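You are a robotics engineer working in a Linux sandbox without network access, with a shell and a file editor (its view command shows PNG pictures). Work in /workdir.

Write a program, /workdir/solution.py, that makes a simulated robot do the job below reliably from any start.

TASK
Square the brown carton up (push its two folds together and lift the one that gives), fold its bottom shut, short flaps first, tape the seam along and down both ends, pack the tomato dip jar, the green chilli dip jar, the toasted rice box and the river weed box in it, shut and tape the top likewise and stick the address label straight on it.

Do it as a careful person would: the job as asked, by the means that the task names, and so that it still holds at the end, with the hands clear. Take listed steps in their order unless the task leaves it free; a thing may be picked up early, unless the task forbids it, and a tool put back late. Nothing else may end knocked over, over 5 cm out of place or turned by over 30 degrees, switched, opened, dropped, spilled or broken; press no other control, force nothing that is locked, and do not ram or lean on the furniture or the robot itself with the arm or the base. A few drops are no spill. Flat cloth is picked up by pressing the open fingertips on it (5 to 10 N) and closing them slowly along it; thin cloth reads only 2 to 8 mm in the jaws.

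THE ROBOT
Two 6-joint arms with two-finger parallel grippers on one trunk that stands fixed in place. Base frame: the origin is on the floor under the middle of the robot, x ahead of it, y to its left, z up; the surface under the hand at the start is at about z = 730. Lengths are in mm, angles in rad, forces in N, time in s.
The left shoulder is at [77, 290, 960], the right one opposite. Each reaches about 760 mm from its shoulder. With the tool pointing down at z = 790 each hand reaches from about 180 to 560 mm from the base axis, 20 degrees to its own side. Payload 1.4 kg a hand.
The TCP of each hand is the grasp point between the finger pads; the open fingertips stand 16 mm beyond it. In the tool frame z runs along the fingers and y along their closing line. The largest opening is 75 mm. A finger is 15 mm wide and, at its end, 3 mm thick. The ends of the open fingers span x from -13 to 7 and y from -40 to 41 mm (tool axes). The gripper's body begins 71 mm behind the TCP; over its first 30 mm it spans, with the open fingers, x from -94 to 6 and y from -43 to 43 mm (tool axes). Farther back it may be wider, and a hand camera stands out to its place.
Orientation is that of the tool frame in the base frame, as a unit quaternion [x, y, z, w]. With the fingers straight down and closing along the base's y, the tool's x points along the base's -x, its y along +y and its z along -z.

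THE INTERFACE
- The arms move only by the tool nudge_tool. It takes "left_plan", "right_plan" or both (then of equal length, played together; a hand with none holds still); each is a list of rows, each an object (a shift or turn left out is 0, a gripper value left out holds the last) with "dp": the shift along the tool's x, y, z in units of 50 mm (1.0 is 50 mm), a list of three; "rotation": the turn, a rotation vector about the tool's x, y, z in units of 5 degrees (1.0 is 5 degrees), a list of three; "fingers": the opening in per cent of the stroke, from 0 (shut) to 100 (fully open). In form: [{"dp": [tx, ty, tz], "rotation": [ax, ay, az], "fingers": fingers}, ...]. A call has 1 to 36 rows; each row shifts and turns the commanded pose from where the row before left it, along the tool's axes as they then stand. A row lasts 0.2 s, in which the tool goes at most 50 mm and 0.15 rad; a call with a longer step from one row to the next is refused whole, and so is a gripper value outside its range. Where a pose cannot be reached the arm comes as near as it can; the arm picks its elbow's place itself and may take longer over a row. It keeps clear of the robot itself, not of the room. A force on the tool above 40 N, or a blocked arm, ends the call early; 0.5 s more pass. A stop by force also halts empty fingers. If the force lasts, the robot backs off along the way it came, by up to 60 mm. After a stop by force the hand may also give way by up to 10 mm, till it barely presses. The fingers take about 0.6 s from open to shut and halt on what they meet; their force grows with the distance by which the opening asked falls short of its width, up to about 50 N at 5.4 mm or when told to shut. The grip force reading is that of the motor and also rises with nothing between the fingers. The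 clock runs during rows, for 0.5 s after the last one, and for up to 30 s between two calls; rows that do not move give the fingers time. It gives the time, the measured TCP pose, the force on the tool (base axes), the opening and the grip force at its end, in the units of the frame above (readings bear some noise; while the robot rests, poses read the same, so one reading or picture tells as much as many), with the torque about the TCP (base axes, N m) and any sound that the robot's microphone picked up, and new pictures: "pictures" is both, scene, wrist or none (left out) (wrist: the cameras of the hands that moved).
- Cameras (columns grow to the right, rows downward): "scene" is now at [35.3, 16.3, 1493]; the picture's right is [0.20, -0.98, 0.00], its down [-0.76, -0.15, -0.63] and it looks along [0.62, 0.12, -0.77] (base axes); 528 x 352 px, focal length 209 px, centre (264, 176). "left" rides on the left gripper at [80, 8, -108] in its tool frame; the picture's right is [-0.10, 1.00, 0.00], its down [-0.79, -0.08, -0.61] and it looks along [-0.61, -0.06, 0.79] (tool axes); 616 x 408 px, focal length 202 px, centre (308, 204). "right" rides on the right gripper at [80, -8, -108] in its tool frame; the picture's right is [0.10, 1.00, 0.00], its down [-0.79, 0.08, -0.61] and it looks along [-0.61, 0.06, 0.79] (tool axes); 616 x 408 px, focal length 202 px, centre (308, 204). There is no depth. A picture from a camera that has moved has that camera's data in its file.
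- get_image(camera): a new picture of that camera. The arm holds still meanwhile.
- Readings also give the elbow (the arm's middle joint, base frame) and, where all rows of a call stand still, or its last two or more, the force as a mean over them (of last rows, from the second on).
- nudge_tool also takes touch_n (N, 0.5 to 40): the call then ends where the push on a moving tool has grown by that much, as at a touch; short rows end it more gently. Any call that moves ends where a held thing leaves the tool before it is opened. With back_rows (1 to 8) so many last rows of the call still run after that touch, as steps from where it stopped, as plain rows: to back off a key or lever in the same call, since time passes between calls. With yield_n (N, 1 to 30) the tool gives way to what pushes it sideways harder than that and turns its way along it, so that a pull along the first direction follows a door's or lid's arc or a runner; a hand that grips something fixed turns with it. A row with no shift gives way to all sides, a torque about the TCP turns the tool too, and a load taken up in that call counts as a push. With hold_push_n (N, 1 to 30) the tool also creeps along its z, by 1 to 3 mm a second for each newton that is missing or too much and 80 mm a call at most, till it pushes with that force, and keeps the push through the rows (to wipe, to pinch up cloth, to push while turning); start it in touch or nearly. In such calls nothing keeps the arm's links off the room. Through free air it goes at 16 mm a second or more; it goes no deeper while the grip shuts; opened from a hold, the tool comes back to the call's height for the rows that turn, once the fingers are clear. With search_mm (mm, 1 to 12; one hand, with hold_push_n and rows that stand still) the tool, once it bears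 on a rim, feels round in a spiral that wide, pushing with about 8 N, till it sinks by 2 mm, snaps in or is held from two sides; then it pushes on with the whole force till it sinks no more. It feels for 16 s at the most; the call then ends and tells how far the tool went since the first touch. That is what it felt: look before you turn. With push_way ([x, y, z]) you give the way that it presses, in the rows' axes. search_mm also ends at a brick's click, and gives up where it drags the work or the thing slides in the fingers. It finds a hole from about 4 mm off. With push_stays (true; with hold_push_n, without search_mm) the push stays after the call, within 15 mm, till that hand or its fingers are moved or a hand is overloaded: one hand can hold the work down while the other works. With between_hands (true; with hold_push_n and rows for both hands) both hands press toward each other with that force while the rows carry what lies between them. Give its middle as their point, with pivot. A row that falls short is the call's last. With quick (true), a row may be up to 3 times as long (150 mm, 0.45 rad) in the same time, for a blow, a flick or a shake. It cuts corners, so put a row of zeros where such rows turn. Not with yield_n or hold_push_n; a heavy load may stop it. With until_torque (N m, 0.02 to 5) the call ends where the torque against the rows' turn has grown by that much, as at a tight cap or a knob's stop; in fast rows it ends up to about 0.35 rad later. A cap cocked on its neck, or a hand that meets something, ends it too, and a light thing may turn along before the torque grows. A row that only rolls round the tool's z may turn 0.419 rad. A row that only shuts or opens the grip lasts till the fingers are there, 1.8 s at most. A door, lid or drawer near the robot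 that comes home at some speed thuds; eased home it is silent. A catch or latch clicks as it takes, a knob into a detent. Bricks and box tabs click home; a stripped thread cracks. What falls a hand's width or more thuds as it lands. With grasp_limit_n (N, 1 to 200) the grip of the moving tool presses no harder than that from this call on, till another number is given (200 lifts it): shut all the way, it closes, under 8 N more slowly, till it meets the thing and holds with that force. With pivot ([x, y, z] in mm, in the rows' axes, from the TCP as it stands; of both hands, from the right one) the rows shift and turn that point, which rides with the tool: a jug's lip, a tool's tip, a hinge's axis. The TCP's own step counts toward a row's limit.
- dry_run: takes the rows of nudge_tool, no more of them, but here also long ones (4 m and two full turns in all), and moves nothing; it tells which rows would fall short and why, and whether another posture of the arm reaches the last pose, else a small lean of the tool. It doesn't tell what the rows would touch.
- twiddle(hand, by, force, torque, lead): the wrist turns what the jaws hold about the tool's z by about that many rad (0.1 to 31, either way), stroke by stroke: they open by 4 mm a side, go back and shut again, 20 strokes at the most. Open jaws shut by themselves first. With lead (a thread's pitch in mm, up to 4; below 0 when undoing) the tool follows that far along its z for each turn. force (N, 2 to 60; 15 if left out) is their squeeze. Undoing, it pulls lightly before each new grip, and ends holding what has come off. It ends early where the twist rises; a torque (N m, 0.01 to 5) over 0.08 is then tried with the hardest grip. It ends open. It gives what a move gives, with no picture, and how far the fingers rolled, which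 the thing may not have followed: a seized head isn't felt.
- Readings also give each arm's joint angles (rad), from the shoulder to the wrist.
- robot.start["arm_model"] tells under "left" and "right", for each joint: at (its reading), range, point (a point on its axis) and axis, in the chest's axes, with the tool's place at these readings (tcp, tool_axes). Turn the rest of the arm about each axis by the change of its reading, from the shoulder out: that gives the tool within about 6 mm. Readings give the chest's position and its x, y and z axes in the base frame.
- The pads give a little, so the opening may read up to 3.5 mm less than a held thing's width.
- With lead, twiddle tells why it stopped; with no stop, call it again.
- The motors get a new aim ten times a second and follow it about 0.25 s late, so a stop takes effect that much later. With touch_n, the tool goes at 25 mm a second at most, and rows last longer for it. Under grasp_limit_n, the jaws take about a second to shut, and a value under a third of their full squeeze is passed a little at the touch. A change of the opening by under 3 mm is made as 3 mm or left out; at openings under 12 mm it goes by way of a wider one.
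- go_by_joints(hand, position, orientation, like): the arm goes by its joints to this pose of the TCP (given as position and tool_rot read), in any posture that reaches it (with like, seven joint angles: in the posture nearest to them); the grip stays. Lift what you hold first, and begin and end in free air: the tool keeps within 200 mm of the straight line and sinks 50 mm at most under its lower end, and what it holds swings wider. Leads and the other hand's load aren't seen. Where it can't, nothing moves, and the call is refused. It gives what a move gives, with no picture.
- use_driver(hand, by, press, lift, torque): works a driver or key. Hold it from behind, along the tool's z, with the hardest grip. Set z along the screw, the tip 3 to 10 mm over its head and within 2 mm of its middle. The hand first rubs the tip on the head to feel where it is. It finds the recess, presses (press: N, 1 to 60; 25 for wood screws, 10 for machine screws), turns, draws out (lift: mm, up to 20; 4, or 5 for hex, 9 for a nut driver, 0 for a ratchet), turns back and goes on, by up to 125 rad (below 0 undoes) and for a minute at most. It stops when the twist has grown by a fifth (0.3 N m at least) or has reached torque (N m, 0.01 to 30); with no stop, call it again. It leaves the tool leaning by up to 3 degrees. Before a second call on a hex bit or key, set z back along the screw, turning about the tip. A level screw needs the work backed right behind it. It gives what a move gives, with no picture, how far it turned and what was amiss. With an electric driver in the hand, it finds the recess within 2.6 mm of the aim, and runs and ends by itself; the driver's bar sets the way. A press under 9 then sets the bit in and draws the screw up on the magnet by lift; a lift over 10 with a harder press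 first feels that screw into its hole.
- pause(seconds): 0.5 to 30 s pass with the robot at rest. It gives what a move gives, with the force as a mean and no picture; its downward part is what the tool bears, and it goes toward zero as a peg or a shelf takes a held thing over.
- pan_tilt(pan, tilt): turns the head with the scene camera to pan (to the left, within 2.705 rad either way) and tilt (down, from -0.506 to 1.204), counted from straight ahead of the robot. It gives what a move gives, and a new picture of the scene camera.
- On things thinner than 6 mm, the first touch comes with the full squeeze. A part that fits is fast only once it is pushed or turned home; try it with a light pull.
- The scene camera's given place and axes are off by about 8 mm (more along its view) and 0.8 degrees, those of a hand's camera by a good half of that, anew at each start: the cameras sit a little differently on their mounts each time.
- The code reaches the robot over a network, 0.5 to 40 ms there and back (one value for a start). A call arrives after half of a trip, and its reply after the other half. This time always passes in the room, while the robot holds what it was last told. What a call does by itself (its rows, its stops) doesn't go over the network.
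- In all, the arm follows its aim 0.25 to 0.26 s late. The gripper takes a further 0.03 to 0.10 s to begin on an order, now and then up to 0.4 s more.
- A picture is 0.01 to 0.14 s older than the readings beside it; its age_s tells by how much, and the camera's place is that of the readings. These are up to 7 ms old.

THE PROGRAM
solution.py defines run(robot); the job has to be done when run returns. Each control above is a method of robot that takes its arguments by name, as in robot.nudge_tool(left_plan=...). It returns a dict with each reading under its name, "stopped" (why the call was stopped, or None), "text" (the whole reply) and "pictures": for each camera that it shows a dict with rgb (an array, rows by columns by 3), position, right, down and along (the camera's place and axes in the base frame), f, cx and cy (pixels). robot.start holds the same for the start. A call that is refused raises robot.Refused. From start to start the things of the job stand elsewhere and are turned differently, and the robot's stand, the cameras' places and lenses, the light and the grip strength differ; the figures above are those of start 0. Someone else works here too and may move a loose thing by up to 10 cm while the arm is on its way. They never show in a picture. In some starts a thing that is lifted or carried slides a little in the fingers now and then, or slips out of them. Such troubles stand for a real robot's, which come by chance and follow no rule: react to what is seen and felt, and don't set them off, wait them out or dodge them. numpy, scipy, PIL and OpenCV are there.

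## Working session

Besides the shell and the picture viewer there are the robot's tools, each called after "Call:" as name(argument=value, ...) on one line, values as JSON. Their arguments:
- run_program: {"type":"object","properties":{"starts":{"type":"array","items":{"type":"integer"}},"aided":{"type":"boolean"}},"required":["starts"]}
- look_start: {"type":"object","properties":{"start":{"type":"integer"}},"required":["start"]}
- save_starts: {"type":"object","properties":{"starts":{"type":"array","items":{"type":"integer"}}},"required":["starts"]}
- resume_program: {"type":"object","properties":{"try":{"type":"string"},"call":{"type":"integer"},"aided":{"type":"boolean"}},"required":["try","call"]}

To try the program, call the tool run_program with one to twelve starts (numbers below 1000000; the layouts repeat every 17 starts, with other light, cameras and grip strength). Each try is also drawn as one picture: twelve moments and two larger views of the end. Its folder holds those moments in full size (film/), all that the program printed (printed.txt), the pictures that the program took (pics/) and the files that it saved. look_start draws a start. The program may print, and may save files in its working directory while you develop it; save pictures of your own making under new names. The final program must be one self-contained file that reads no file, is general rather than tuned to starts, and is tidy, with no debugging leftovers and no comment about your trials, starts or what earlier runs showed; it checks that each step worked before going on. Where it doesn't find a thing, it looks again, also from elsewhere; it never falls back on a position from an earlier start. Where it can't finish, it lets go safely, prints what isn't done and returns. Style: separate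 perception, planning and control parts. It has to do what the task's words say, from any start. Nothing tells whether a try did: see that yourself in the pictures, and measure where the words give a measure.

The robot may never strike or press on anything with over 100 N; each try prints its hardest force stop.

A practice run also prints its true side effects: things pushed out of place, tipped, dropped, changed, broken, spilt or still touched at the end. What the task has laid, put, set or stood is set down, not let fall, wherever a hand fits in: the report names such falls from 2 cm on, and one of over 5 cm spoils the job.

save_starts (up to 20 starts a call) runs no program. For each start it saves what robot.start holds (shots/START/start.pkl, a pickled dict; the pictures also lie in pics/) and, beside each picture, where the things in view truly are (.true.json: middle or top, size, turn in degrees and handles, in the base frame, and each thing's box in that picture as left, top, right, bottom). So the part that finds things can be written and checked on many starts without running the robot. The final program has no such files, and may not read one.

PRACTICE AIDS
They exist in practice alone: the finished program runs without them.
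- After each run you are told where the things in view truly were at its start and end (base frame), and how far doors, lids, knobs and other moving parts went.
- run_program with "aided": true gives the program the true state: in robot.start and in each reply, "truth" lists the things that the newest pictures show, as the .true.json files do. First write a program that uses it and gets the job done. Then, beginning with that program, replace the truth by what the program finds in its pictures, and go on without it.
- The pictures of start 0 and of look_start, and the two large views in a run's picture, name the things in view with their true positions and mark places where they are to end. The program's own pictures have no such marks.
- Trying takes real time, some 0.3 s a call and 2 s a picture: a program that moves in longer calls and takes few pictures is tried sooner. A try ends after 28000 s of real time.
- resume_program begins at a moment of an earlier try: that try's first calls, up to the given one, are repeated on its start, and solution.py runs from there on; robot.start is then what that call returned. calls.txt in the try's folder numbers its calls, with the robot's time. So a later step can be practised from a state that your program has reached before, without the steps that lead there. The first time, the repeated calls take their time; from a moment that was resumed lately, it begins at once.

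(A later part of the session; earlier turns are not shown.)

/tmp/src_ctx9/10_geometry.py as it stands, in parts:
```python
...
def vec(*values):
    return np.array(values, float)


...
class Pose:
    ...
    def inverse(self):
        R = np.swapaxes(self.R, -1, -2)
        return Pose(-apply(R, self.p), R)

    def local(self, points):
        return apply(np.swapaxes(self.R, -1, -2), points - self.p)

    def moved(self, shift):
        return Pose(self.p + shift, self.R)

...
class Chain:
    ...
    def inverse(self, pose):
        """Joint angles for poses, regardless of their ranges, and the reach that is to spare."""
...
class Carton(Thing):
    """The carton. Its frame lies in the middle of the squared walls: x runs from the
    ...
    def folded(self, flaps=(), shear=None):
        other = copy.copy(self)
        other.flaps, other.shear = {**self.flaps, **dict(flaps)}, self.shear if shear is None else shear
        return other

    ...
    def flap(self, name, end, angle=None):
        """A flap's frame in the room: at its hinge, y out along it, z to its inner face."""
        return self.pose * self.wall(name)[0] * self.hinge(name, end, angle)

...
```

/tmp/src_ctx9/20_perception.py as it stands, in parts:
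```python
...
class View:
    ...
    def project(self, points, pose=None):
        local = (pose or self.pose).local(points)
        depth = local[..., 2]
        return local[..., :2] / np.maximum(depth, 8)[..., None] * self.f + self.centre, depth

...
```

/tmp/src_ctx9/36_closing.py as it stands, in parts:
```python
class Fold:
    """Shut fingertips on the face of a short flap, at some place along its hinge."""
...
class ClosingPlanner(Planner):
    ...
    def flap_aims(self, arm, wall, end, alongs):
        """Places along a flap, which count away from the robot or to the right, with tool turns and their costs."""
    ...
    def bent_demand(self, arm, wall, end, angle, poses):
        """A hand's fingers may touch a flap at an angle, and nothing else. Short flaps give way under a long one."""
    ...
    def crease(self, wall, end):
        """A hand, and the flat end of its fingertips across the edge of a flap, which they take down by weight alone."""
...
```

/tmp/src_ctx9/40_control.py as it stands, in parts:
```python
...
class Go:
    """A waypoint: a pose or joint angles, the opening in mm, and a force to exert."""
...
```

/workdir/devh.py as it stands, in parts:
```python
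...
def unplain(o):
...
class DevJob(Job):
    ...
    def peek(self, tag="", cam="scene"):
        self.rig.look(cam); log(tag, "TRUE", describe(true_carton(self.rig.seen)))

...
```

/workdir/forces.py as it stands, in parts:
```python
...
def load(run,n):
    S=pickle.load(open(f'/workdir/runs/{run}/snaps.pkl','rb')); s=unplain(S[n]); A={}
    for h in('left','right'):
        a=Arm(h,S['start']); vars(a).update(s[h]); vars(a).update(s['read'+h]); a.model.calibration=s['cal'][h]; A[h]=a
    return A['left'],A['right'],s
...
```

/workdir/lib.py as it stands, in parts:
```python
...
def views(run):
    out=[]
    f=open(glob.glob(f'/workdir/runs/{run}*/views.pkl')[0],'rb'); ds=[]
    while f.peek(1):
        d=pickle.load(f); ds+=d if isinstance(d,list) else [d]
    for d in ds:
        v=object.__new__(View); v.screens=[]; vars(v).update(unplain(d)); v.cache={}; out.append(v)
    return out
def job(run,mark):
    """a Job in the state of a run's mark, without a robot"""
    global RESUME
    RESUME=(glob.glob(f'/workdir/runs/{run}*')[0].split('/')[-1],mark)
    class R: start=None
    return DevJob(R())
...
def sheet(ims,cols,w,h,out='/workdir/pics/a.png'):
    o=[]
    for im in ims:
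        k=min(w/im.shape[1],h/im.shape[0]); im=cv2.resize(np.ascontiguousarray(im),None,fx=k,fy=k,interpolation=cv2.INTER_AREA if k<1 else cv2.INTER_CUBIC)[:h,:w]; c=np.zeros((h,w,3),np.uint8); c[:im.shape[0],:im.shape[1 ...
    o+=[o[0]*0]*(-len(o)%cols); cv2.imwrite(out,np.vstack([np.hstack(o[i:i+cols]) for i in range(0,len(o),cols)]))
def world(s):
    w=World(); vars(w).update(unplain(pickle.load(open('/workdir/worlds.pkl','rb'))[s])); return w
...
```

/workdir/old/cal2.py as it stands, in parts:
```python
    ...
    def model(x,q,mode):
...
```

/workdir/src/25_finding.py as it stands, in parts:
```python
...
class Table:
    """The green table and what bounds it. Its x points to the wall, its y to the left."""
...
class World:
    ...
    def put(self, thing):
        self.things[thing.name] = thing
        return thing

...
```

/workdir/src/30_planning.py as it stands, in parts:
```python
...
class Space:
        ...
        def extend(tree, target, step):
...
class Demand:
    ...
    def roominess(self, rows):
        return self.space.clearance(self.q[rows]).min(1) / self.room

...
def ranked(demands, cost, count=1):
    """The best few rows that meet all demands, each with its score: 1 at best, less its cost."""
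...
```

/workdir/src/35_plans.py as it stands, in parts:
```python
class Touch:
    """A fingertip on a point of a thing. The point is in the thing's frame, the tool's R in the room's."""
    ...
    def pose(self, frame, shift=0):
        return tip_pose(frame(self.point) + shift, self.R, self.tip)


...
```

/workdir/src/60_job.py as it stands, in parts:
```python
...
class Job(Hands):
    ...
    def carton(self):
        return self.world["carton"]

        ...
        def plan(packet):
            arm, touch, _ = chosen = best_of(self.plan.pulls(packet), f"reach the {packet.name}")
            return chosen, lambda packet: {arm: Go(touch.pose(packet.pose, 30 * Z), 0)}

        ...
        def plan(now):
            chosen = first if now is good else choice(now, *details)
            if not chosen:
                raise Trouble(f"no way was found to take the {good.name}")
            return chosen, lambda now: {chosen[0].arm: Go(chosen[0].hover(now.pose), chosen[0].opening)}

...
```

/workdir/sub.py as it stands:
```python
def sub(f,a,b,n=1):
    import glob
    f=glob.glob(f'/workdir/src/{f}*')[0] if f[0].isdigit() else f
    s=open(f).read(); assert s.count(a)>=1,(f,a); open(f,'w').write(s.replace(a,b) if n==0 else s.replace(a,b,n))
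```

```bash
cd /workdir && grep -nE 'plan crease|!!' runs/123_start58/log.txt | cut -c1-210 | head -20; grep -n -m1 -B12 -A8 '!!' runs/123_start58/log.txt | cut -c1-200; grep -n "def inverse" -A32 src/10_geometry.py | sed -n '8,80p' | cut -c1-160
```

```text
181:[219] plan crease 0.0s <<run_path>.Arm object at 0x7f7fd46f9590> Touch([ 0.  75.  -1.8] z[ 17.  12. -98.] x[ 57. -82.  -0.])
194:[233] plan crease 0.1s <<run_path>.Arm object at 0x7f7fd46f9590> Touch([-0.  75.  -1.8] z[ 30.   5. -95.] x[-62.  77. -15.])
197:[237] !! fold1 Trouble('the right hand cannot reach a place') fold_flaps:3034 fold_short_flaps:3041 crease_flap:3063 approach:2621 move_all:2544 move:2284 <genexpr>:2284 rows_needed:2314 joints_along:2308
204:[245] plan crease 0.1s <<run_path>.Arm object at 0x7f7fd46f9590> Touch([-0.  75.  -1.8] z[ 30.   5. -95.] x[-62.  77. -15.])
207:[249] !! fold1 Trouble('the right hand cannot reach a place') fold_flaps:3034 fold_short_flaps:3041 crease_flap:3063 approach:2621 move_all:2544 move:2284 <genexpr>:2284 rows_needed:2314 joints_along:2308
208:[251] plan crease 0.1s <<run_path>.Arm object at 0x7f7fd46f9590> Touch([-0.  75.  -1.8] z[ 30.   5. -95.] x[-62.  77. -15.])
211:[255] !! fold1 Trouble('the right hand cannot reach a place') fold_flaps:3034 fold_short_flaps:3041 crease_flap:3063 approach:2621 move_all:2544 move:2284 <genexpr>:2284 rows_needed:2314 joints_along:2308
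219:[264] plan crease 0.1s <<run_path>.Arm object at 0x7f7fd46f9590> Touch([-0.  75.  -1.8] z[ 30.   5. -95.] x[-62.  77. -15.])
222:[268] !! fold1 Trouble('the right hand cannot reach a place') fold_flaps:3034 fold_short_flaps:3041 crease_flap:3063 approach:2621 move_all:2544 move:2284 <genexpr>:2284 rows_needed:2314 joints_along:2308
185-[224]      R [423. -52. 992.] lag[ 1. -1. -5.] w0.0
186-[225]      R [424. -55. 985.] lag[-0.  2.  2.] w0.0
187-[226]      R [424. -53. 987.] lag[ 0. -0.  1.] w0.0
188-[227]      R [426. -52. 976.] lag[-3. -1. -3.] p[-0. -0. -6.] F[1. 1. 9.] w0.0
189-[228]      R [448. -81. 967.] lag[-1. -3. -5.] p[-0. -0. -6.] F[0. 0. 6.] w0.0
190-[229]      R [ 466. -108.  929.] lag[-3.  3.  6.] p[-0. -0. -6.] F[1. 0. 4.] w0.0
191-[230]      R [ 465. -114.  886.] lag[ 3.  1. 10.] p[-0. -0. -6.] F[1. 1. 3.] w0.0
192-[231]      R [458. -98. 975.] lag[-2.  1.  3.] w0.0
193-[233] find ['right'] carton [ 483. -131.  854.] yaw -50 Y[  -1.    0. -100.] sh 88 Bb=-3 Lb=53 | moved [-5. -2.  1.] | TRUE carton [ 484. -130.  854.] yaw -50 Y[  -0.    0. -100.] sh 88 Lb=52
194-[233] plan crease 0.1s <<run_path>.Arm object at 0x7f7fd46f9590> Touch([-0.  75.  -1.8] z[ 30.   5. -95.] x[-62.  77. -15.])
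195-[234]      R [ 581. -216. 1000.] lag[-28.  -1. -14.] w0.0
196-[237] find ['right'] carton [ 491. -131.  859.] yaw -50 Y[   1.    0. -100.] sh 88 Bb=-4 Lb=52 | moved [8. 0. 5.] | TRUE carton [ 484. -131.  854.] yaw -50 Y[  -0.   -0. -100.] sh 88 Lb=52
197:[237] !! fold1 Trouble('the right hand cannot reach a place') fold_flaps:3034 fold_short_flaps:3041 crease_flap:3063 approach:2621 move_all:2544 move:2284 <genexpr>:2284 rows_needed:2314 joints_al
198-[238]      L [235. 433. 985.] lag[-0.  0. -0.] w29.5 R [ 550. -217.  979.] lag[ 1. -0.  4.] w0.0
199-[239]      R [ 548. -217.  977.] lag[3. 0. 6.] w0.0
200-[240]      L [234. 434. 985.] lag[ 0. -0. -0.] w29.5
201-[241]      R [ 131. -567.  982.] lag[1. 1. 3.] w0.0
202-[242]      R [ 131. -567.  982.] lag[1. 1. 3.] w0.0
203-[243]      L [234. 434. 985.] lag[ 0. -0. -0.] w29.5
204-[245] plan crease 0.1s <<run_path>.Arm object at 0x7f7fd46f9590> Touch([-0.  75.  -1.8] z[ 30.   5. -95.] x[-62.  77. -15.])
205-[246]      R [ 580. -208.  995.] lag[-30.  -6.  -5.] w0.0 J0.17@2
138-    def moved(self, shift):
139-        return Pose(self.p + shift, self.R)
140-
141-    def backed(self, distance):
142-        """Drawn back along its own z."""
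143-        return self.moved(-distance * self.R[..., 2])
144-
145-    def turned(self, R, centre):
146-        return Pose(centre + apply(R, self.p - centre), R @ self.R)
147-
148-    def towards(self, other, part):
149-        part = np.asarray(part, float)[..., None]
150-        return Pose(self.p + (other.p - self.p) * part,
151-                    self.R @ exp_rot(log_rot(self.R.T @ other.R) * part))
152-
153-    def gap(self, other):
154-        """Distance in mm and angle in radians to another pose."""
155-        cosine = ((self.R * other.R).sum((-1, -2)) - 1) / 2
156-        return norm(other.p - self.p), np.arccos(np.clip(cosine, -1, 1))
157-
158-
159-def twist(before, after):
160-    """The shift and the turn, in base axes, from one pose to another."""
161-    return np.concatenate([after.p - before.p, log_rot(after.R @ before.R.T)])
162-
163-
--
227:    def inverse(self, pose):
228-        """Joint angles for poses, regardless of their ranges, and the reach that is to spare."""
229-        wrist = pose(-self.HAND) - self.base
230-        yaw = np.arctan2(wrist[..., 1], wrist[..., 0])
231-        R = about(2, -yaw) @ pose.R @ self.TOOL.T
232-        pitch = np.arctan2(-R[..., 2, 0], R[..., 0, 0])
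233-        swing = np.arcsin(np.clip(R[..., 1, 0], -1, 1))
234-        roll = np.arctan2(-R[..., 1, 2], R[..., 1, 1])
235-        ahead = norm(wrist[..., :2]) - self.SHOULDER - self.WRIST * np.cos(pitch)
236-        up = wrist[..., 2] + self.WRIST * np.sin(pitch)
237-        span, fore = np.hypot(ahead, up), norm(self.FORE)
238-        bend = np.arccos(np.clip((span ** 2 - self.UPPER ** 2 - fore ** 2) / (2 * self.UPPER * fore), -1, 1))
239-        shoulder = np.arctan2(ahead, up) - np.arctan2(fore * np.sin(bend), self.UPPER + fore * np.cos(bend))
240-        elbow = bend + np.arctan2(self.FORE[2], self.FORE[0])
241-        q = [self.side * yaw, shoulder, elbow, pitch - shoulder - elbow + np.pi / 2,
242-             np.pi / 2 - self.side * swing, self.side * roll]
243-        return np.stack(q, -1), self.UPPER + fore - span
244-
245-
246-class ArmModel:
247-    """The true arm: the chain with its calibration, its flex and its camera's mount."""
248-    STIFFNESS = vec(80, 80, 80, 10.5, 10.5, 10.5)
249-    FLEX = 0.15 / STIFFNESS
250-    GIVE = 1 / STIFFNESS + FLEX
251-    SAG = np.radians([0, 0.3, 0.4, 1.0, 1.0, 0])
252-    SPREAD = np.concatenate([np.radians([0.6, 0.5, 0.9, 3.5, 2.5, 1.3]), [20] * 3,
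253-                             [3, 3, 6], np.radians([0.5] * 3)])
254-
255-    def __init__(self, chain, mount):
256-        self.chain, self.given_mount = chain, mount
257-        self.calibration = np.zeros(15)
258-
259-    def sag(self, q):
--
280:    def inverse(self, pose):
281-        """Joint angles for poses, and how far (rad) they stay within the arm's limits."""
282-        q, spare = self.chain.inverse(pose.moved(-self.calibration[6:9]))
283-        return q, np.minimum(self.margin(q), spare / 80)
284-
285-    def margin(self, q):
286-        offset = self.calibration[:6]
287-        return np.minimum(q - self.chain.low - np.maximum(offset, 0),
288-                          self.chain.high + np.minimum(offset, 0) - q).min(-1)
289-
290-    def torques(self, q, force, at=(0, 0, 0)):
291-        """Joint torques with which a point of the tool exerts a force."""
```

```bash
cd /workdir && cp -r src /tmp/src_ctx10 && cat > /tmp/s.py <<'E'
from lib import *
for s in (58,47,40,44,49,50,36):
  j=job(f'123_start{s}','up1'); P=j.plan; arm=j.right; wall,end='right','bottom'
  c=j.world.put(j.carton.folded({('left',end):52})); carton=c
  inward = carton.flap(wall, end, 0).R[:, 2]
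  along, R, cost = P.flap_aims(arm, wall, end, (0,))
  cost += 4 * (R[:, :, 1] @ inward) ** 2 + 6 * R[:, 2, 0] ** 2
  touch = Touch(np.column_stack([along, 0 * along + Carton.FLAP, 0 * along - Carton.CARD / 2]), R, Fold.TIP)
  demands = [P.bent_demand(arm, wall, end, angle, touch.pose(carton.flap(wall, end, angle))) for angle in np.linspace(carton.flaps[wall, end], 92, 4)]
  h=touch.pose(carton.flap(wall,end),20*Z)
  print(s,c.pose.p.round(0),np.degrees(arm.model.calibration[:6]),arm.model.calibration[6:9])
  for extra in ([],[P.bent_demand(arm,wall,end,carton.flaps[wall,end],h)]):
    for row,sc in ranked(demands+extra,cost,2):
      q,m=arm.model.inverse(h[row]); print('  ',len(extra),f'{sc:.2f} cost {cost[row]:.2f}',(100*R[row][:,2]).round(),(100*R[row][:,0]).round(),[f'{d.suppleness[row]:.2f}/{d.roominess([row])[0]:.1f}' for d in demands],f'hover {m:.2f}',np.round(q*100),arm.model.chain.inverse(h[row].moved(-arm.model.calibration[6:9]))[1].round())
print(arm.model.chain.low*100,arm.model.chain.high*100,arm.model.chain.FORE,arm.model.chain.UPPER)
E
python - < /tmp/s.py
```

```text
58 [ 484. -128.  854.] [ 0.  -0.6  0.9 -5.3  0.7 -2.2] [-18.2   3.    9. ]
   0 0.28 cost 0.42 [ 32.  -5. -95.] [-38.  91. -18.] ['0.75/1.8', '1.00/1.9', '1.00/1.9', '1.00/0.7'] hover 0.01 [ 11.  88.  50. 144. 166. 125.] 5.0
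   0 0.05 cost 0.70 [ 33. -15. -93.] [-34.  90. -27.] ['0.75/1.8', '1.00/2.0', '1.00/2.0', '1.00/1.3'] hover 0.01 [ 15.  87.  52. 144. 177. 129.] 5.0
   1 0.05 cost 0.95 [ 43. -14. -89.] [-52.  77. -37.] ['1.00/1.7', '1.00/1.9', '1.00/1.9', '1.00/1.1'] hover 0.26 [ 16.  71.  82. 118. 177. 103.] 22.0
   1 -0.03 cost 0.63 [ 42.  -3. -91.] [-56.  78. -29.] ['1.00/1.7', '1.00/1.8', '1.00/1.8', '1.00/0.6'] hover 0.26 [ 12.  72.  82. 118. 165.  99.] 21.0
47 [ 496. -132.  855.] [-0.1 -1.2  0.2 -2.9 -0.8  1. ] [-10.3  -0.5   2.3]
   0 0.08 cost 0.46 [ 32.  -5. -95.] [-37.  91. -18.] ['0.53/1.8', '1.00/1.9', '1.00/1.9', '1.00/0.7'] hover -0.10 [ 11. 100.  24. 158. 166. 126.] -2.0
   0 0.06 cost 0.94 [ 43. -14. -89.] [-51.  77. -37.] ['1.00/1.7', '1.00/1.9', '1.00/1.9', '1.00/1.1'] hover 0.19 [ 16.  75.  72. 125. 178. 104.] 15.0
   1 -0.01 cost 0.94 [ 43. -14. -89.] [-51.  77. -37.] ['1.00/1.7', '1.00/1.9', '1.00/1.9', '1.00/1.1'] hover 0.19 [ 16.  75.  72. 125. 178. 104.] 15.0
   1 -0.03 cost 0.62 [ 42.  -4. -91.] [-55.  78. -29.] ['1.00/1.7', '1.00/1.8', '1.00/1.8', '1.00/0.6'] hover 0.18 [ 11.  75.  72. 124. 166. 100.] 15.0
40 [ 497. -130.  853.] [ 0.1 -0.6  0.3 -2.9  1.5 -2.2] [-10.4   5.1   5.6]
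   0 -0.06 cost 0.81 [ 33. -15. -93.] [-34.  90. -27.] ['0.76/1.8', '1.00/2.0', '1.00/2.0', '1.00/0.9'] hover -0.01 [ 15.  92.  40. 150. 177. 128.] 2.0
   0 -0.17 cost 0.24 [ 30.   5. -95.] [-62.  77. -15.] ['0.07/1.8', '1.00/1.9', '1.00/1.9', '1.00/0.4'] hover -0.11 [  8. 102.  24. 157. 154.  96.] -9.0
   1 -0.30 cost 0.37 [ 28.  16. -95.] [ 44. -90.  -2.] ['1.00/1.8', '1.00/1.8', '1.00/1.8', '1.00/0.1'] hover 0.19 [  19.   71.   83.  129.  147. -182.] 22.0
   1 -0.34 cost 1.34 [ 43. -24. -87.] [-49.  75. -45.] ['1.00/1.7', '1.00/1.9', '1.00/2.0', '1.00/1.0'] hover 0.22 [ 20.  74.  77. 122. 189. 107.] 18.0
44 [ 484. -129.  853.] [-0.4 -0.6  0.5 -0.7 -2.1 -1.9] [ 1.2 -3.4  3.5]
   0 0.73 cost 0.27 [ 30.   5. -95.] [-61.  77. -15.] ['1.00/1.8', '1.00/1.9', '1.00/1.9', '1.00/1.1'] hover 0.07 [  9.  85.  53. 144. 155.  97.] 5.0
   0 0.53 cost 0.47 [ 32.  -5. -95.] [-58.  77. -24.] ['1.00/1.8', '1.00/1.9', '1.00/1.9', '1.00/1.6'] hover 0.07 [ 13.  84.  54. 144. 166. 101.] 6.0
   1 0.26 cost 0.41 [ 32.  -5. -95.] [-37.  91. -18.] ['1.00/1.8', '1.00/1.9', '1.00/1.9', '1.00/0.7'] hover 0.17 [ 12.  74.  73. 135. 166. 127.] 15.0
   1 0.13 cost 0.69 [ 33. -15. -93.] [-34.  90. -27.] ['1.00/1.8', '1.00/2.0', '1.00/2.0', '1.00/1.3'] hover 0.16 [ 16.  74.  72. 136. 178. 131.] 15.0
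49 [ 484. -133.  855.] [-0.2 -0.9  0.3 -0.1 -0.5 -0.7] [ 1.  -0.9  1.9]
   0 0.64 cost 0.33 [ 32.  -6. -95.] [-35.  92. -18.] ['1.00/1.8', '1.00/1.9', '1.00/1.9', '1.00/1.0'] hover 0.16 [ 10.  75.  69. 138. 166. 126.] 13.0
   0 0.61 cost 0.26 [ 27.  25. -93.] [ 44. -89. -11.] ['1.00/1.8', '1.00/1.8', '1.00/1.8', '1.00/0.9'] hover 0.22 [  14.   61.   96.  126.  136. -184.] 33.0
   1 0.61 cost 0.26 [ 27.  25. -93.] [ 44. -89. -11.] ['1.00/1.8', '1.00/1.8', '1.00/1.8', '1.00/0.9'] hover 0.22 [  14.   61.   96.  126.  136. -184.] 33.0
   1 0.46 cost 0.33 [ 32.  -6. -95.] [-35.  92. -18.] ['1.00/1.8', '1.00/1.9', '1.00/1.9', '1.00/1.0'] hover 0.16 [ 10.  75.  69. 138. 166. 126.] 13.0
50 [ 485. -134.  855.] [ 0.2 -1.1  0.2  2.1  0.8  3.8] [ 9.4 -2.8  0.1]
   0 0.79 cost 0.21 [ 29.  15. -95.] [-63.  78.  -7.] ['1.00/1.8', '1.00/1.8', '1.00/1.8', '1.00/1.1'] hover 0.12 [  4.  80.  62. 142. 143.  94.] 9.0
   0 0.68 cost 0.32 [ 31.   5. -95.] [-60.  79. -15.] ['1.00/1.8', '1.00/1.8', '1.00/1.8', '1.00/1.6'] hover 0.13 [  8.  78.  64. 141. 155.  98.] 10.0
   1 0.55 cost 0.35 [ 32.  -6. -95.] [-35.  92. -18.] ['1.00/1.8', '1.00/1.9', '1.00/1.9', '1.00/0.9'] hover 0.20 [ 11.  69.  80. 134. 166. 127.] 20.0
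   1 0.53 cost 0.28 [ 27.  25. -93.] [ 44. -89. -11.] ['0.83/1.8', '1.00/1.8', '1.00/1.8', '1.00/0.8'] hover 0.17 [  15.   56.  103.  123.  136. -183.] 40.0
36 [ 490. -129.  853.] [-0.8 -0.7  0.3  1.1 -2.1 -2.1] [5.6 0.2 1.9]
   0 0.63 cost 0.26 [ 27.  25. -93.] [ 45. -89. -11.] ['1.00/1.8', '1.00/1.8', '1.00/1.8', '1.00/0.9'] hover 0.23 [  15.   60.   97.  125.  136. -183.] 34.0
   0 0.62 cost 0.24 [ 29.  15. -95.] [-63.  77.  -7.] ['0.86/1.8', '1.00/1.8', '1.00/1.8', '1.00/1.2'] hover 0.04 [  4.  89.  47. 148. 143.  94.] 3.0
   1 0.63 cost 0.26 [ 27.  25. -93.] [ 45. -89. -11.] ['1.00/1.8', '1.00/1.8', '1.00/1.8', '1.00/0.9'] hover 0.23 [  15.   60.   97.  125.  136. -183.] 34.0
   1 0.53 cost 0.33 [ 32.  -6. -95.] [-36.  92. -18.] ['1.00/1.8', '1.00/1.9', '1.00/1.9', '1.00/0.9'] hover 0.17 [ 11.  75.  71. 136. 166. 127.] 14.0
[-258.3 -153.6    3.5 -153.6    3.5 -205.9] [301.9 205.9 255.  153.6 310.7 205.9] [245.   0.  60.] 264.0
```

```bash
cd /workdir && cat src/38_packing.py src/64_packing.py src/45_eyes.py | cut -c1-170; sed -n '384,477p' src/10_geometry.py | cut -c1-170; sed -n '75,110p' src/25_finding.py
```

```text
class PackingPlanner(TapingPlanner):
    """Plans how the right hand puts the goods into the carton. They keep to the left, out of the right flap's sweep.

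    The hand is nearly as long as the carton: its body has to pass the right flap's edge, and later its camera the left one's.
    So a slot is a place on the floor, and the places over which the good is lowered at first and at last."""
    SLOTS = {"tomato dip jar": ((-77, 46), (-67, 40), (-67, 40)), "green chilli dip jar": ((-77, -28), (-67, -24), (-67, -24)),
             "toasted rice box": ((0, 44), (-16, 39), (2, 40)), "river weed box": ((0, -17), (-16, -17), (2, -17))}
    DESCENT = ((195, 20), (140, 12), (100, 4), (75, 0), (65, 0), (35, 0), (8, 0))

    def way_in(self, good, goal):
        """A good's poses from over the carton down to its goal, which is in the frame of the carton's floor.

        High up, the hand cannot point straight down, so the good leans toward the robot at first."""
        floor, (slot, first, last) = self.world["carton"].floor(), vec(*self.SLOTS[good.name])
        return [floor * Pose(goal.p + (*((first if height > 70 else last) - slot), height), rx(lean) @ goal.R)
                for height, lean in self.DESCENT] + [floor * goal]

    def packing_grips(self, good):
        """The grip that fits best into the carton, in each of a good's like turns, and the good's goal with each.

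        The hand tilts to lift its camera over the left flap, and leans away from the long wall. The other flaps give a little."""
        carton = self.world["carton"].folded({(wall, "top"): 0 for wall in Carton.HINGE})
        (x, y), (half_width, _, half_height), jar = self.SLOTS[good.name][0], good.shape[0].half, isinstance(good, Jar)
        tilt, lean, yaw = grid((3, 6, 9, 12, 15), range(-8, 13, 4), range(-30, 31, 10) if jar else (0,))
        grips = Pose(np.tile((0, 0 if jar else 6, 2 * half_height - 1), (len(tilt), 1)), down(90, -tilt))
        goals = Pose(np.column_stack([0 * lean + x, 0 * lean + y, half_width * np.abs(sin(lean))]), rx(np.sign(y) * lean) @ rz(yaw - 90))
        giving = carton.folded({(wall, "top"): -9 for wall in ("front", "right", "back")})
        space = self.space(self.right, 45, skip=[carton.name, good.name], other=None)
        space.solids += [panel.placed(carton.pose) for (_, end), panel in giving.panels().items() if end != "bottom"]
        space.solids += [solid.placed(carton.floor()) for packed in self.world.packed for solid in packed.solids()]
        way = [pose * grips for pose in self.way_in(good, goals)]
        wrist = Space(self.right.model, 45, [], carton.solids(), free_balls=len(hand_balls(0)))
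        demands = [Demand(space, way[:-1], 16, 0.15), Demand(space, way[-1:], 3, 0.15), Demand(wrist, way[-1:], 20, 0.15)]
        row = choose(f"pack the {good.name}", demands, np.abs(lean) / 100 + tilt / 200)
        turns = Pose(R=rz(np.arange(0, 360, 20 if jar else 180)))
        return turns * grips[row], goals[row] * turns.inverse()

    def packing(self, good):
        """The hold and the goal for a good, or None if it cannot be taken in that way where it is."""
        grips, goals = self.packing_grips(good)
        options = [(score, Hold(self.right, grips[row], opening, 70), goals[row]) for opening, penalty in self.openings(good)
                   for row, score in ranked([self.pick_demand(good, self.right, good.pose * grips, opening)], penalty)
                   if score > 0.15]
        return best_of(options, "take a good") if options else None

    def staging(self, good):
        """A hold on a good, and a pose on the table from which the right hand can pack it. None if there is none."""
        grips, _ = self.packing_grips(good)
        spots, costs = self.free_spots(good, (), ())
        near = norm((spots.p - self.right.model.chain.base)[:, :2]) < 510
        poses = spots[near][:, None] * grips
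        demand = self.pick_demand(good, self.right, Pose(poses.p.reshape(-1, 3), poses.R.reshape(-1, 3, 3)), self.openings(good)[1][0])
        merit = demand.merits().reshape(-1, len(grips.p)).max(1)
        return self.carry(good, spots[near], np.where(merit > 0.5, costs[near] - 1.5 * merit, np.inf))

    # ---------------------------------------------------------------- packing

    def pack(self, name):
        """Put a good into the carton, by way of a place nearer to the right hand if it cannot take it where it is."""
        self.keep_in_place("top")
        for _ in range(6):
            good = self.world[name]
            if self.carton.contains(good):
                return self.world.pack(good)
            fetched = self.fetch(good, self.plan.packing)
            if fetched:
                self.put_in(*fetched)
            elif not (self.carry(good, self.plan.staging) or self.get_at(good, self.plan.work_room(self.place))):
                break
        raise Trouble(f"the {name} is not in the carton")

    def put_in(self, arm, goal):
        """Lower the good that a hand holds to its goal on the carton's floor, and look at it there."""
        good, hold = arm.holds
        self.go(arm, self.plan.way_in(good, goal)[0] * hold.pose)
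        self.rig.settle(arm)
        self.eyes.check_grip(arm)
        floor = self.locate(self.carton, arm, spread=Carton.LOOSE).floor()
        way = [pose * hold.pose for pose in self.plan.way_in(good, goal)]
        self.move(arm, way[0])
        for pose in way[1:-1]:
            if arm.lag[2] < -14:
                raise Trouble(f"something is in the way of the {good.name}")
            self.rig.settle(arm, within=2, tries=1)
            self.move(arm, pose, speed=70)
        self.move(arm, way[-1].moved(4 * Z), speed=30)
        arm.unload()
        self.move(arm, Go())
        if arm.lost_hold:
            raise Trouble(f"the {good.name} slipped out of the fingers")
        self.rig.grip(arm, good.GIRTH + 10)
        arm.holds = arm.held = None
        self.move(arm, [way[-1].moved(30 * Z), *way[2::-1]], speed=110)
        self.eyes.find(self.world.put(good.at(floor * Pose(goal.p * (1, 1, 0), rz(heading(goal.R[:, 0]))))), arm)


class Eyes:
    """Takes pictures and keeps the world up to date with them."""
    HEAD = ((-0.25, 0.95), (0.3, 0.85), (-0.8, 1.0))

    def __init__(self, rig, world):
        self.rig, self.world = rig, world

    def screened(self, views, name):
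        for view in views:
            view.screens = self.world.solids("table", "surroundings", "label feeder", name)
        return views

    def allowed(self, name):
        """A test for places at which a thing of that name may be."""
        others = self.world.solids("table", "surroundings", "carton", name)
        return lambda point: self.world.table.in_use(point) and (
            name == "address label" or distance(others, vec(*point[:2], TABLE + 20)) > 0)

    def search(self, view, thing):
        fit = search(self.screened([view], thing.name)[0], thing, self.allowed(thing.name))
        return fit and fit.thing

    def fit(self, views, thing, spread=leeway(10, 6), reach=20):
        """The thing near where it is thought to be, or None."""
        fit = Fit(self.screened(views, thing.name), thing, spread, reach)
        return fit if fit.quality > 0.6 and fit.count > 10 else None

    def find(self, thing, *arms, spread=leeway(10, 6)):
        """A thing as some hands' cameras and the scene camera show it now, or None."""
        views = [self.rig.look(arm.name) for arm in arms]
        fit = self.fit(views, thing, spread) if views and not isinstance(thing, Carton) else None
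        if fit is None or fit.count < 25:
            views.append(self.rig.look("scene"))
            fit = self.fit(views, thing, spread)
        if fit is None and isinstance(thing, Carton):
            fit = self.fit(views, thing, leeway(30, 6), 50)
            fit = fit and self.fit(views, fit.thing, spread)
        for view in views[::-1] * (fit is None):
            guess = self.search(view, thing)
            fit = guess and self.fit(views, guess, spread)
            if fit:
                break
        if fit and isinstance(thing, Carton) and (better := misjudged_flaps(views, fit.thing)):
            fit = self.fit(views, fit.thing.folded(better), spread) or fit
        return fit and self.world.put(fit.thing)

    def refresh(self):
        """Note which of the loose things that the scene camera sees have been moved."""
        view = self.rig.look("scene")
        for name in ("tape gun", *[good.name for good in GOODS]):
            if name in self.world.things and not self.fit([view], self.world[name], leeway(3, 3), 8):
                self.world.put(self.search(view, self.world[name]) or self.world[name])

    def find_among(self, guesses):
        """The carton in that one of some states, the likeliest first, which the scene camera bears out best. Or None."""
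        view, found = self.screened([self.rig.look("scene")], "carton")[0], []
        for rank, guess in enumerate(guesses):
            fits = [self.fit([view], start, Carton.LOOSE) for start in (guess, self.search(view, guess)) if start]
            found += [(fit.quality - 0.02 * rank, fit.thing) for fit in fits if fit]
        return self.world.put(best_of(found, "see the carton")[0]) if found else None

    def check_grip(self, arm):
        """See how a thing has slid in the fingers. Tells whether it was seen there."""
        thing, hold = arm.holds
        if arm.lost_hold:
            raise Trouble(f"the {thing.name} slipped out of the fingers")
        arm.held = None
        views = [self.rig.look(arm.name), self.rig.look("scene")]
        expected = Gripped(thing, hold.pose, arm.pose)
        fit = self.fit(views, expected, thing.SLIP, 14) or self.fit(views[:1], expected, thing.SLIP, 14)
        arm.take(thing.at((fit.thing if fit else expected).pose), hold)
        return fit is not None

    def taped_share(self, camera, end, side):
        """The part of an end's seam (side 0), or of its tail on the right (-1) or the left (1) wall, that shows tape.

        Tape is less blue than the card beside it, in any light."""
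        view = self.rig.look(camera)
        fit = self.fit([view], self.world["carton"], leeway(4, 2), 10)
        seam = (fit.thing if fit else self.world["carton"]).seam(end)
        x, y, z = grid([side * Carton.HALF[0]], (-12, 12), range(-12, -37, -8)) if side else grid(range(-90, 91, 10), (-12, 12), [0])
        track, beside = seam(np.column_stack([x, y, z])), seam(np.column_stack([x, 4 * y, z]))
        seen, warmth = view.sees(track) & view.sees(beside), -np.diff(view.chroma())[..., 0]
        if seen.mean() < 0.5:
            raise Trouble("the tape could not be seen")
        track, beside = (view.sample(warmth, view.project(points[seen])[0]) for points in (track, beside))
        return np.mean(track - np.median(beside) > 0.17)

    def find_table(self):
        """Find the table and what can be seen on it. Returns the picture."""
        for pan, tilt in self.HEAD:
            self.rig.call("pan_tilt", pan=pan, tilt=tilt)
            view = self.rig.look("scene")
            try:
                self.world.set_table(Table(view))
            except Trouble:
                continue
            for kind in (Carton(), Gun(), Label(), *GOODS):
                self.discover(view, kind)
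            return view
        raise Trouble("the table was not found")

    def discover(self, view, kind):
        thing = self.search(view, kind)
        if isinstance(thing, Carton):
            thing = right_way_round(view, thing)
            thing.turns = range(-45, 46, 9)
        if isinstance(thing, Label):
            thing = thing.at(thing.pose * Pose(R=rz(180 * (thing.pose.R[:, 1] @ self.world.table.pose.R[:, 0] < 0))))
            self.world.put(thing.feeder())
        return thing and self.world.put(thing)

    def calibrate(self, first, views):
        """Calibrate with the things that stayed put from a first scene picture to now. False if the carton did not."""
        last, things = self.rig.look("scene"), []
        for name in ("carton", "tape gun", "address label", *[good.name for good in GOODS]):
            fits = [name in self.world.things and self.fit([view], self.world[name]) for view in (first, last)]
            if all(fits) and np.all(np.less(fits[0].thing.pose.gap(fits[1].thing.pose), (4, 0.1))):
                things.append(self.world[name])
            elif name == "carton":
                return False
        views, before = [first, *views], first.pose
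        first.screens = []
        if len(self.rig.calibration.fit(views, things[:1], 18)) < 0.6 * len(views):
            return False
        for thing in things[1:]:
            thing.pose = Pose(first.at_height(first.project(thing.pose.p, before)[0], thing.pose.p[2]), thing.pose.R)
        for doubt in (5, 2):
            self.rig.calibration.fit(views, things, doubt)
        if "address label" in self.world.things:
            self.world.put(self.world["address label"].feeder())
        for arm in self.rig.arms.values():
            arm.q_goal = arm.model.true_joints(arm.q_command)
        return True
def distance(solids, points):
    """The distance of each point from the nearest of some solids."""
    flat = np.reshape(points, (-1, 3))
    least = np.full(len(flat), 500.0)
    for rows in (slice(first, first + 6000) for first in range(0, len(flat), 6000)):
        for solid in solids:
            least[rows] = np.minimum(least[rows], solid.distance(flat[rows]))
    return least.reshape(np.shape(points)[:-1])


class Thing:
    """A rigid thing: the solids that fill it, and those (marks) that show its paints."""
    PRINT, SQUEEZE, GIRTH = 0.0, 200.0, 45.0
    WEIGHT, BALANCE = 0.0, np.zeros(3)
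    SLIP = vec(6, 0.5, 6, *np.radians([0.5, 5, 0.5]))

    def __init__(self, name, shape, paints=(), marks=None, turns=range(0, 180, 15)):
        self.name, self.shape, self.paints, self.turns = name, shape, paints, turns
        self.marks, self.pose = marks or shape, on_table(0, 0, 0)

    def at(self, pose):
        other = copy.copy(self)
        other.pose = pose
        return other

    def changed(self, change):
        return self.at(twisted(self.pose, change))

    def bodies(self):
        return [self.pose(mark.vertices()) for mark in self.marks]

    def solids(self):
        return [solid.placed(self.pose) for solid in self.shape]

    def balls(self, frame):
        """Balls that stand in for the thing, in the frame of the hand that carries it."""
        return np.vstack([solid.placed(frame.inverse()).balls(24) for solid in self.solids()])

    def gap(self, solids, poses=None):
        """How far the thing is from some solids, or would be at each of some poses."""
        balls = np.vstack([solid.balls(36) for solid in self.shape])
        poses = self.pose if poses is None else poses[:, None]
        return (distance(solids, poses(balls[:, :3])) - balls[:, 3]).min(-1) - 5


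class Gripped(Thing):
    """A thing in a hand. It shifts and turns along the tool's axes."""

    def __init__(self, thing, grip, tool):
        super().__init__(thing.name, thing.shape, thing.paints, thing.marks)
        self.pose, self.tool = tool * grip.inverse(), tool

    def changed(self, change):
        return self.at(self.tool * twisted(Pose(), change) * self.tool.inverse() * self.pose)


class Jar(Thing):
    def __init__(self, name, paint):
        super().__init__(name, [Solid(Pose((0, 0, 33)), (52, 52, 66), True)], [paint],
                         [Solid(Pose((0, 0, 58.5)), (43.5, 43.5, 15), True)], turns=[0])


class Packet(Thing):
    """A small box. A white print, so many mm long, parts its paint."""
    PRINT, SQUEEZE, GIRTH = 50.0, 12.0, 42.0

    def __init__(self, name, paint, size):
        middle = Pose((0, 0, size[2] / 2))
        super().__init__(name, [Solid(middle, size)], [paint, "white"], [Solid(middle, vec(*size) - (1, 1.5, 1))])


GOODS = [Jar("tomato dip jar", "red"), Jar("green chilli dip jar", "green"),
         Packet("toasted rice box", "yellow", (45, 75, 40)), Packet("river weed box", "teal", (45, 85, 35))]


class Label(Thing):
    """The address label. Its y runs along it, away from the end that overhangs the feeder."""
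    WIDTH, LENGTH, FEEDER_TOP = 76.0, 114.0, 75.0
    GIRTH, GRIPPED, DROOP = 0.0, vec(0, -41, 0), 15.0
    SLIP = vec(6, 2, 6, *np.radians([6, 5, 2]))

    def __init__(self):
        super().__init__("address label", [Solid(Pose(), (self.WIDTH + 1, self.LENGTH + 1, 0.2))], ["white"])
        self.pose = on_table(0, 0, 0, self.FEEDER_TOP)

    def drooping(self, tool):
        """The label as it hangs from the fingers of a tool that has pulled it off the feeder."""
        tilt = np.degrees(np.arcsin(-tool.R[2, 2])) + self.DROOP
        return self.at(Pose(tool(FINGERTIP), rz(heading(self.pose.R[:, 0])) @ rx(-tilt)) * Pose(-self.GRIPPED))

    def feeder(self):
        return Thing("label feeder", [block((-60, 60), (-34, 84), (-self.FEEDER_TOP, 0))]).at(self.pose)


    painted = cv2.morphologyEx(np.uint8(view.likeness(paint) > 0.5), cv2.MORPH_OPEN, np.ones((2, 2)), anchor=(0, 0))
    labels = cv2.connectedComponents(cv2.dilate(painted, np.ones((gap, gap))))[1]
    return [cv2.convexHull(cv2.findNonZero(np.uint8(labels[window] == k) & painted[window])
                           + (window[1].start, window[0].start))
            for k, window in enumerate(find_objects(labels), 1)]


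def search(view, thing, allowed):
    """Seek a thing anywhere on the table, resting as it did. Returns the best fit, or None."""
    bodies = thing.bodies()
    anchor = (np.vstack(bodies) if isinstance(thing, Carton) else bodies[0]).mean(0)
    area = cv2.contourArea(cv2.convexHull(np.float32(np.vstack(bodies)[:, :2])))
    labels, places, guesses = np.zeros(view.rgb.shape[:2], np.int32), [], []
    for outline in patches(view, thing.paints[0], 1 + int(thing.PRINT * view.f / (view.pose.p[2] - anchor[2] + 60))):
        moments = cv2.moments(outline)
        if moments["m00"] > 10:
            place = view.at_height(vec(moments["m10"], moments["m01"]) / moments["m00"] + 0.5, anchor[2])
            if 0.12 < moments["m00"] * (norm(place - view.pose.p) / view.f) ** 2 / area < 8 and allowed(place):
                places.append(place)
                cv2.fillConvexPoly(labels, outline, len(places))
    sizes = np.bincount(labels.ravel())
    for place in places:
        for turn in thing.turns:
            mask = silhouette(view, [(body - anchor) @ rz(turn).T + place for body in bodies])
            touched = np.unique(labels[mask])
            overlap = (mask & (labels > 0)).sum() / (mask.sum() + sizes[touched[touched > 0]].sum() + 1)
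            guesses.append((overlap, thing.pose.turned(rz(turn), anchor).moved(place - anchor)))
    guesses.sort(key=lambda guess: -guess[0])
    fits = [Fit([view], thing.at(pose), leeway(15, 12), 30 if area > 2e4 else 14)
            for overlap, pose in guesses[:4] if overlap > max(0.15, 0.7 * guesses[0][0])]
    fits = [fit for fit in fits if fit.quality > 0.45 and fit.count > 7 and allowed(fit.thing.pose.p)]
    return max(fits, key=lambda fit: fit.quality, default=None)


def right_way_round(view, carton):
    """The flat carton, turned so that the slits between its flaps lie where they are seen."""
```

```bash
cd /workdir && cat > /tmp/e.py <<'E'
from sub import sub
sub('36','''else ((self.right, (0,)),):''','''else ((self.right, (0, 12, 24, 36)),):''')
sub('36','''            demands = [self.bent_demand(arm, wall, end, angle, touch.pose(carton.flap(wall, end, angle)))
                       for angle in np.linspace(carton.flaps[wall, end], self.CREASED, 4)]
''','''            angles = np.linspace(carton.flaps[wall, end], self.CREASED, 4)
            demands = [self.bent_demand(arm, wall, end, angle, touch.pose(carton.flap(wall, end, angle), height * Z))
                       for angle, height in zip(angles, (self.HOVER + 3, 0, 0, 0))]
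''')
sub('36','''20.0, 92.0, 97.0, 146.0, 48.0, 69.0
''','''20.0, 92.0, 97.0, 146.0, 48.0, 69.0
    HOVER = 15.0
''')
sub('62','''touch.pose(carton.flap(*key), 15 * Z), 0)''','''touch.pose(carton.flap(*key), self.plan.HOVER * Z), 0)''')
sub('70','''{arm: Go(arm.pose, push=0 * Z) for arm in''','''{arm: Go(arm.q, push=0 * Z) for arm in''')
E
python /tmp/e.py; cat > /tmp/s.py <<'E'
from lib import *
for s in (58,47,40,44,49,50,36,37,46,48):
 for m,end in (('up1','bottom'),('weed','top')):
  try: j=job(f'123_start{s}',m)
  except KeyError: continue
  P=j.plan; arm=j.right
  out=[]
  for wall in ('left','right'):
    c=j.carton
    import builtins
    got=[]
    bo=best_of
    def spy(o,w): got.extend(o); return bo(o,w)
    globals()['best_of']=spy; P.crease.__func__.__globals__['best_of']=spy
    a,t=P.crease(wall,end); P.crease.__func__.__globals__['best_of']=bo
    q,mm=arm.model.inverse(t.pose(c.flap(wall,end),15*Z))
    out.append(f'{wall} sc {max(g[0] for g in got):.2f} al {t.point[0]:.0f} z{(100*t.R[:,2]).round()} x{(100*t.R[:,0]).round()} m {mm:.2f}')
    j.world.put(c.folded({(wall,end):52}))
  print(s,*out)
E
python - < /tmp/s.py
```

```text
Traceback (most recent call last):
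  File "<stdin>", line 15, in <module>
  File "<string>", line 3613, in wrapped
  File "<string>", line 1865, in crease
  File "<stdin>", line 13, in spy
  File "<stdin>", line 13, in spy
  File "<stdin>", line 13, in spy
  [Previous line repeated 994 more times]
RecursionError: maximum recursion depth exceeded
```

```bash
cd /workdir && cat > /tmp/s.py <<'E'
import lib
from lib import *
bo=lib.best_of; got=[]
def spy(o,w): got[:]=o; return bo(o,w)
lib.best_of=spy
for s in (58,47,40,44,49,50,36,37,46,48):
 for m,end in (('up1','bottom'),('weed','top')):
  try: j=job(f'123_start{s}',m)
  except KeyError: continue
  P=j.plan; arm=j.right
  out=[]
  for wall in ('left','right'):
    c=j.carton
    a,t=P.crease(wall,end)
    q,mm=arm.model.inverse(t.pose(c.flap(wall,end),15*Z))
    out.append(f'{wall} sc {max(g[0] for g in got):.2f} al {t.point[0]:.0f} z{(100*t.R[:,2]).round()} x{(100*t.R[:,0]).round()} m {mm:.2f}')
    j.world.put(c.folded({(wall,end):52}))
  print(s,*out)
E
python - < /tmp/s.py
```

```text
58 left sc 0.75 al 12 z[ 25.  18. -95.] x[ 57. -82.  -0.] m 0.32 right sc 0.49 al -24 z[ 45.  29. -85.] x[-66.  75.  -9.] m 0.32
47 left sc 0.74 al 12 z[ 26.  17. -95.] x[ 55. -83.  -0.] m 0.33 right sc 0.48 al -24 z[ 45.  28. -85.] x[-65.  75.  -9.] m 0.26
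47 left sc 0.84 al 0 z[  9.   6. -99.] x[ 56. -83.  -0.] m 0.30 right sc 0.73 al -12 z[ 28.  16. -95.] x[-64.  76.  -7.] m 0.21
40 left sc 0.72 al 12 z[ 25.  18. -95.] x[ 57. -82.  -0.] m 0.35 right sc 0.31 al -36 z[ 45.  29. -85.] x[-66.  74.  -9.] m 0.20
40 left sc 0.86 al 0 z[  9.   6. -99.] x[ 56. -83.  -0.] m 0.29 right sc 0.64 al -12 z[ 30.   5. -95.] x[-62.  77. -15.] m 0.22
44 left sc 0.77 al 12 z[ 17.  12. -98.] x[ 57. -82.  -0.] m 0.22 right sc 0.56 al -12 z[ 38.  17. -91.] x[-63.  77. -12.] m 0.30
44 left sc 0.86 al 0 z[  9.   6. -99.] x[ 57. -82.  -0.] m 0.36 right sc 0.86 al -0 z[ 20.   4. -98.] x[-63.  77. -10.] m 0.22
49 left sc 0.75 al 12 z[ 17.  11. -98.] x[ 55. -84.  -0.] m 0.22 right sc 0.61 al -0 z[ 27.  25. -93.] x[ 44. -89. -11.] m 0.22
49 left sc 0.85 al 0 z[  9.   6. -99.] x[ 56. -83.  -0.] m 0.38 right sc 0.87 al -0 z[ 19.  14. -97.] x[-64.  77.  -2.] m 0.22
50 left sc 0.76 al 12 z[ 17.  11. -98.] x[ 55. -84.  -0.] m 0.23 right sc 0.64 al -12 z[ 36.  26. -89.] x[-65.  76.  -4.] m 0.33
50 left sc 0.85 al 0 z[   0.    0. -100.] x[ 57. -82.   0.] m 0.23 right sc 0.92 al -0 z[ 19.  14. -97.] x[-64.  77.  -2.] m 0.31
36 left sc 0.75 al 12 z[ 17.  11. -98.] x[ 55. -83.  -0.] m 0.23 right sc 0.63 al -0 z[ 27.  25. -93.] x[ 45. -89. -11.] m 0.23
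36 left sc 0.86 al 0 z[   0.    0. -100.] x[ 57. -82.   0.] m 0.23 right sc 0.92 al -0 z[ 19.  14. -97.] x[-65.  76.  -2.] m 0.27
37 left sc 0.71 al 12 z[ 17.  11. -98.] x[ 55. -84.  -0.] m 0.21 right sc 0.65 al -0 z[ 27.  25. -93.] x[ 44. -89. -11.] m 0.23
37 left sc 0.86 al 0 z[  9.   6. -99.] x[ 57. -82.  -0.] m 0.39 right sc 0.92 al -0 z[ 19.  14. -97.] x[-65.  76.  -2.] m 0.26
46 left sc 0.76 al 12 z[ 17.  12. -98.] x[ 56. -83.  -0.] m 0.21 right sc 0.58 al -12 z[ 38.  17. -91.] x[-62.  77. -12.] m 0.30
46 left sc 0.87 al 0 z[  9.   6. -99.] x[ 57. -82.  -0.] m 0.37 right sc 0.86 al -0 z[ 21.   3. -98.] x[-63.  77. -10.] m 0.24
48 left sc 0.77 al 12 z[ 17.  12. -98.] x[ 57. -82.  -0.] m 0.23 right sc 0.57 al -24 z[ 36.  27. -89.] x[-66.  75.  -4.] m 0.22
48 left sc 0.86 al 0 z[   0.    0. -100.] x[ 58. -82.   0.] m 0.22 right sc 0.92 al -0 z[ 18.  14. -97.] x[-65.  76.  -2.] m 0.28
```

```bash
cd /workdir && cat > /tmp/e.py <<'E'
from sub import sub
sub('25','''        front = np.percentile(sheet[:, 0], 1)
        foot = sheet[sheet[:, 0] < front + 35, 1]
''','''        columns = sheet[:, 1] // 12
        front = np.percentile([sheet[columns == column, 0].min() for column in np.unique(columns)], 20)
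        foot = sheet[np.abs(sheet[:, 0] - front - 15) < 20, 1]
''')
E
python /tmp/e.py; cat > /tmp/s.py <<'E'
from lib import *
import glob
ims=[]
for r in sorted(glob.glob('runs/12[23]_start*')):
    r=r[5:]
    try: j=job(r,'survey'); n=j.snaps['survey']['n']
    except Exception as e: continue
    f=open(f'runs/{r}/views.pkl','rb'); v=None; L=None
    while f.peek(1):
        d=pickle.load(f)
        if d['n']>n: break
        L=([t for t in d['truth'] or [] if 'leaflet' in t['name']]+[L])[0]
        if d['name']=='scene' and (v is None or v['n']==vf or 0) :
            if v is None: vf=d['n']
            v=d
        elif d['name']=='scene' and d['n']==v['n']+1 and v['n']!=vf: v=d
    w=object.__new__(View); w.screens=[]; vars(w).update(unplain(v)); w.cache={}
    T=Table(w); old=j.world.table
    if L:
        c=np.array(L['centre'])-(5,0,0); ft=c-(c[2]-730)*np.tan(np.radians(26))*T.pose.R[:,0]
        print(r,'old',old.leaflet[0].local(ft)[:2].round(),round(old.leaflet[1]),'new',T.leaflet[0].local(ft)[:2].round(),round(T.leaflet[1]),L['size'],L['tilt'])
E
python - < /tmp/s.py
```

```text
122_start34 old [41. 12.] 428 new [36.  6.] 432 [420.0, 193.0, 265.0] 0
122_start36 old [109. 131.] 119 new [30. -8.] 433 [420.0, 193.0, 265.0] 0
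122_start38 old [31.  6.] 428 new [32. 10.] 436 [420.0, 193.0, 265.0] 0
122_start42 old [ 30. -17.] 424 new [26.  3.] 432 [420.0, 193.0, 265.0] 0
122_start44 old [19.  7.] 432 new [27.  3.] 432 [420.0, 193.0, 265.0] 0
122_start47 old [8. 7.] 448 new [31.  5.] 436 [420.0, 193.0, 265.0] 0
122_start49 old [10. 17.] 448 new [30.  7.] 436 [420.0, 193.0, 265.0] 0
123_start36 old [ 28. -11.] 438 new [31. -9.] 436 [420.0, 193.0, 265.0] 0
123_start37 old [25.  4.] 436 new [29.  2.] 432 [420.0, 193.0, 265.0] 0
123_start46 old [30.  7.] 432 new [30.  7.] 432 [420.0, 193.0, 265.0] 0
123_start47 old [27.  4.] 436 new [28.  4.] 436 [420.0, 193.0, 265.0] 0
123_start50 old [28.  7.] 436 new [32.  7.] 436 [420.0, 193.0, 265.0] 0
```

```bash
cd /workdir && cat > /tmp/s.py <<'E'
from lib import *
V=[v for v in views('123_start36') if 423<v.n<450]
print([(v.name,v.n) for v in V])
ims=[]
for v in V:
    u,w=v.project(vec(620,-290,850))[0].astype(int); k=70 if v.name=='scene' else 400
    im=v.rgb[max(0,w-k):w+k,max(0,u-k):u+k,::-1]
    if im.size: ims.append(im)
    print([(t['name'],t['centre']) for t in v.truth if 'leaf' in t['name'] or 'gun' in t['name']])
sheet(ims,3,480,360)
E
python - < /tmp/s.py
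```

```text
[('left', 425), ('scene', 426), ('right', 446), ('scene', 447)]
[('red tape gun', [631.0, -308.0, 999.0])]
[('red tape gun', [631.0, -308.0, 999.0])]
[('red tape gun', [627.0, -295.0, 979.0])]
[('red tape gun', [627.0, -295.0, 979.0])]
```

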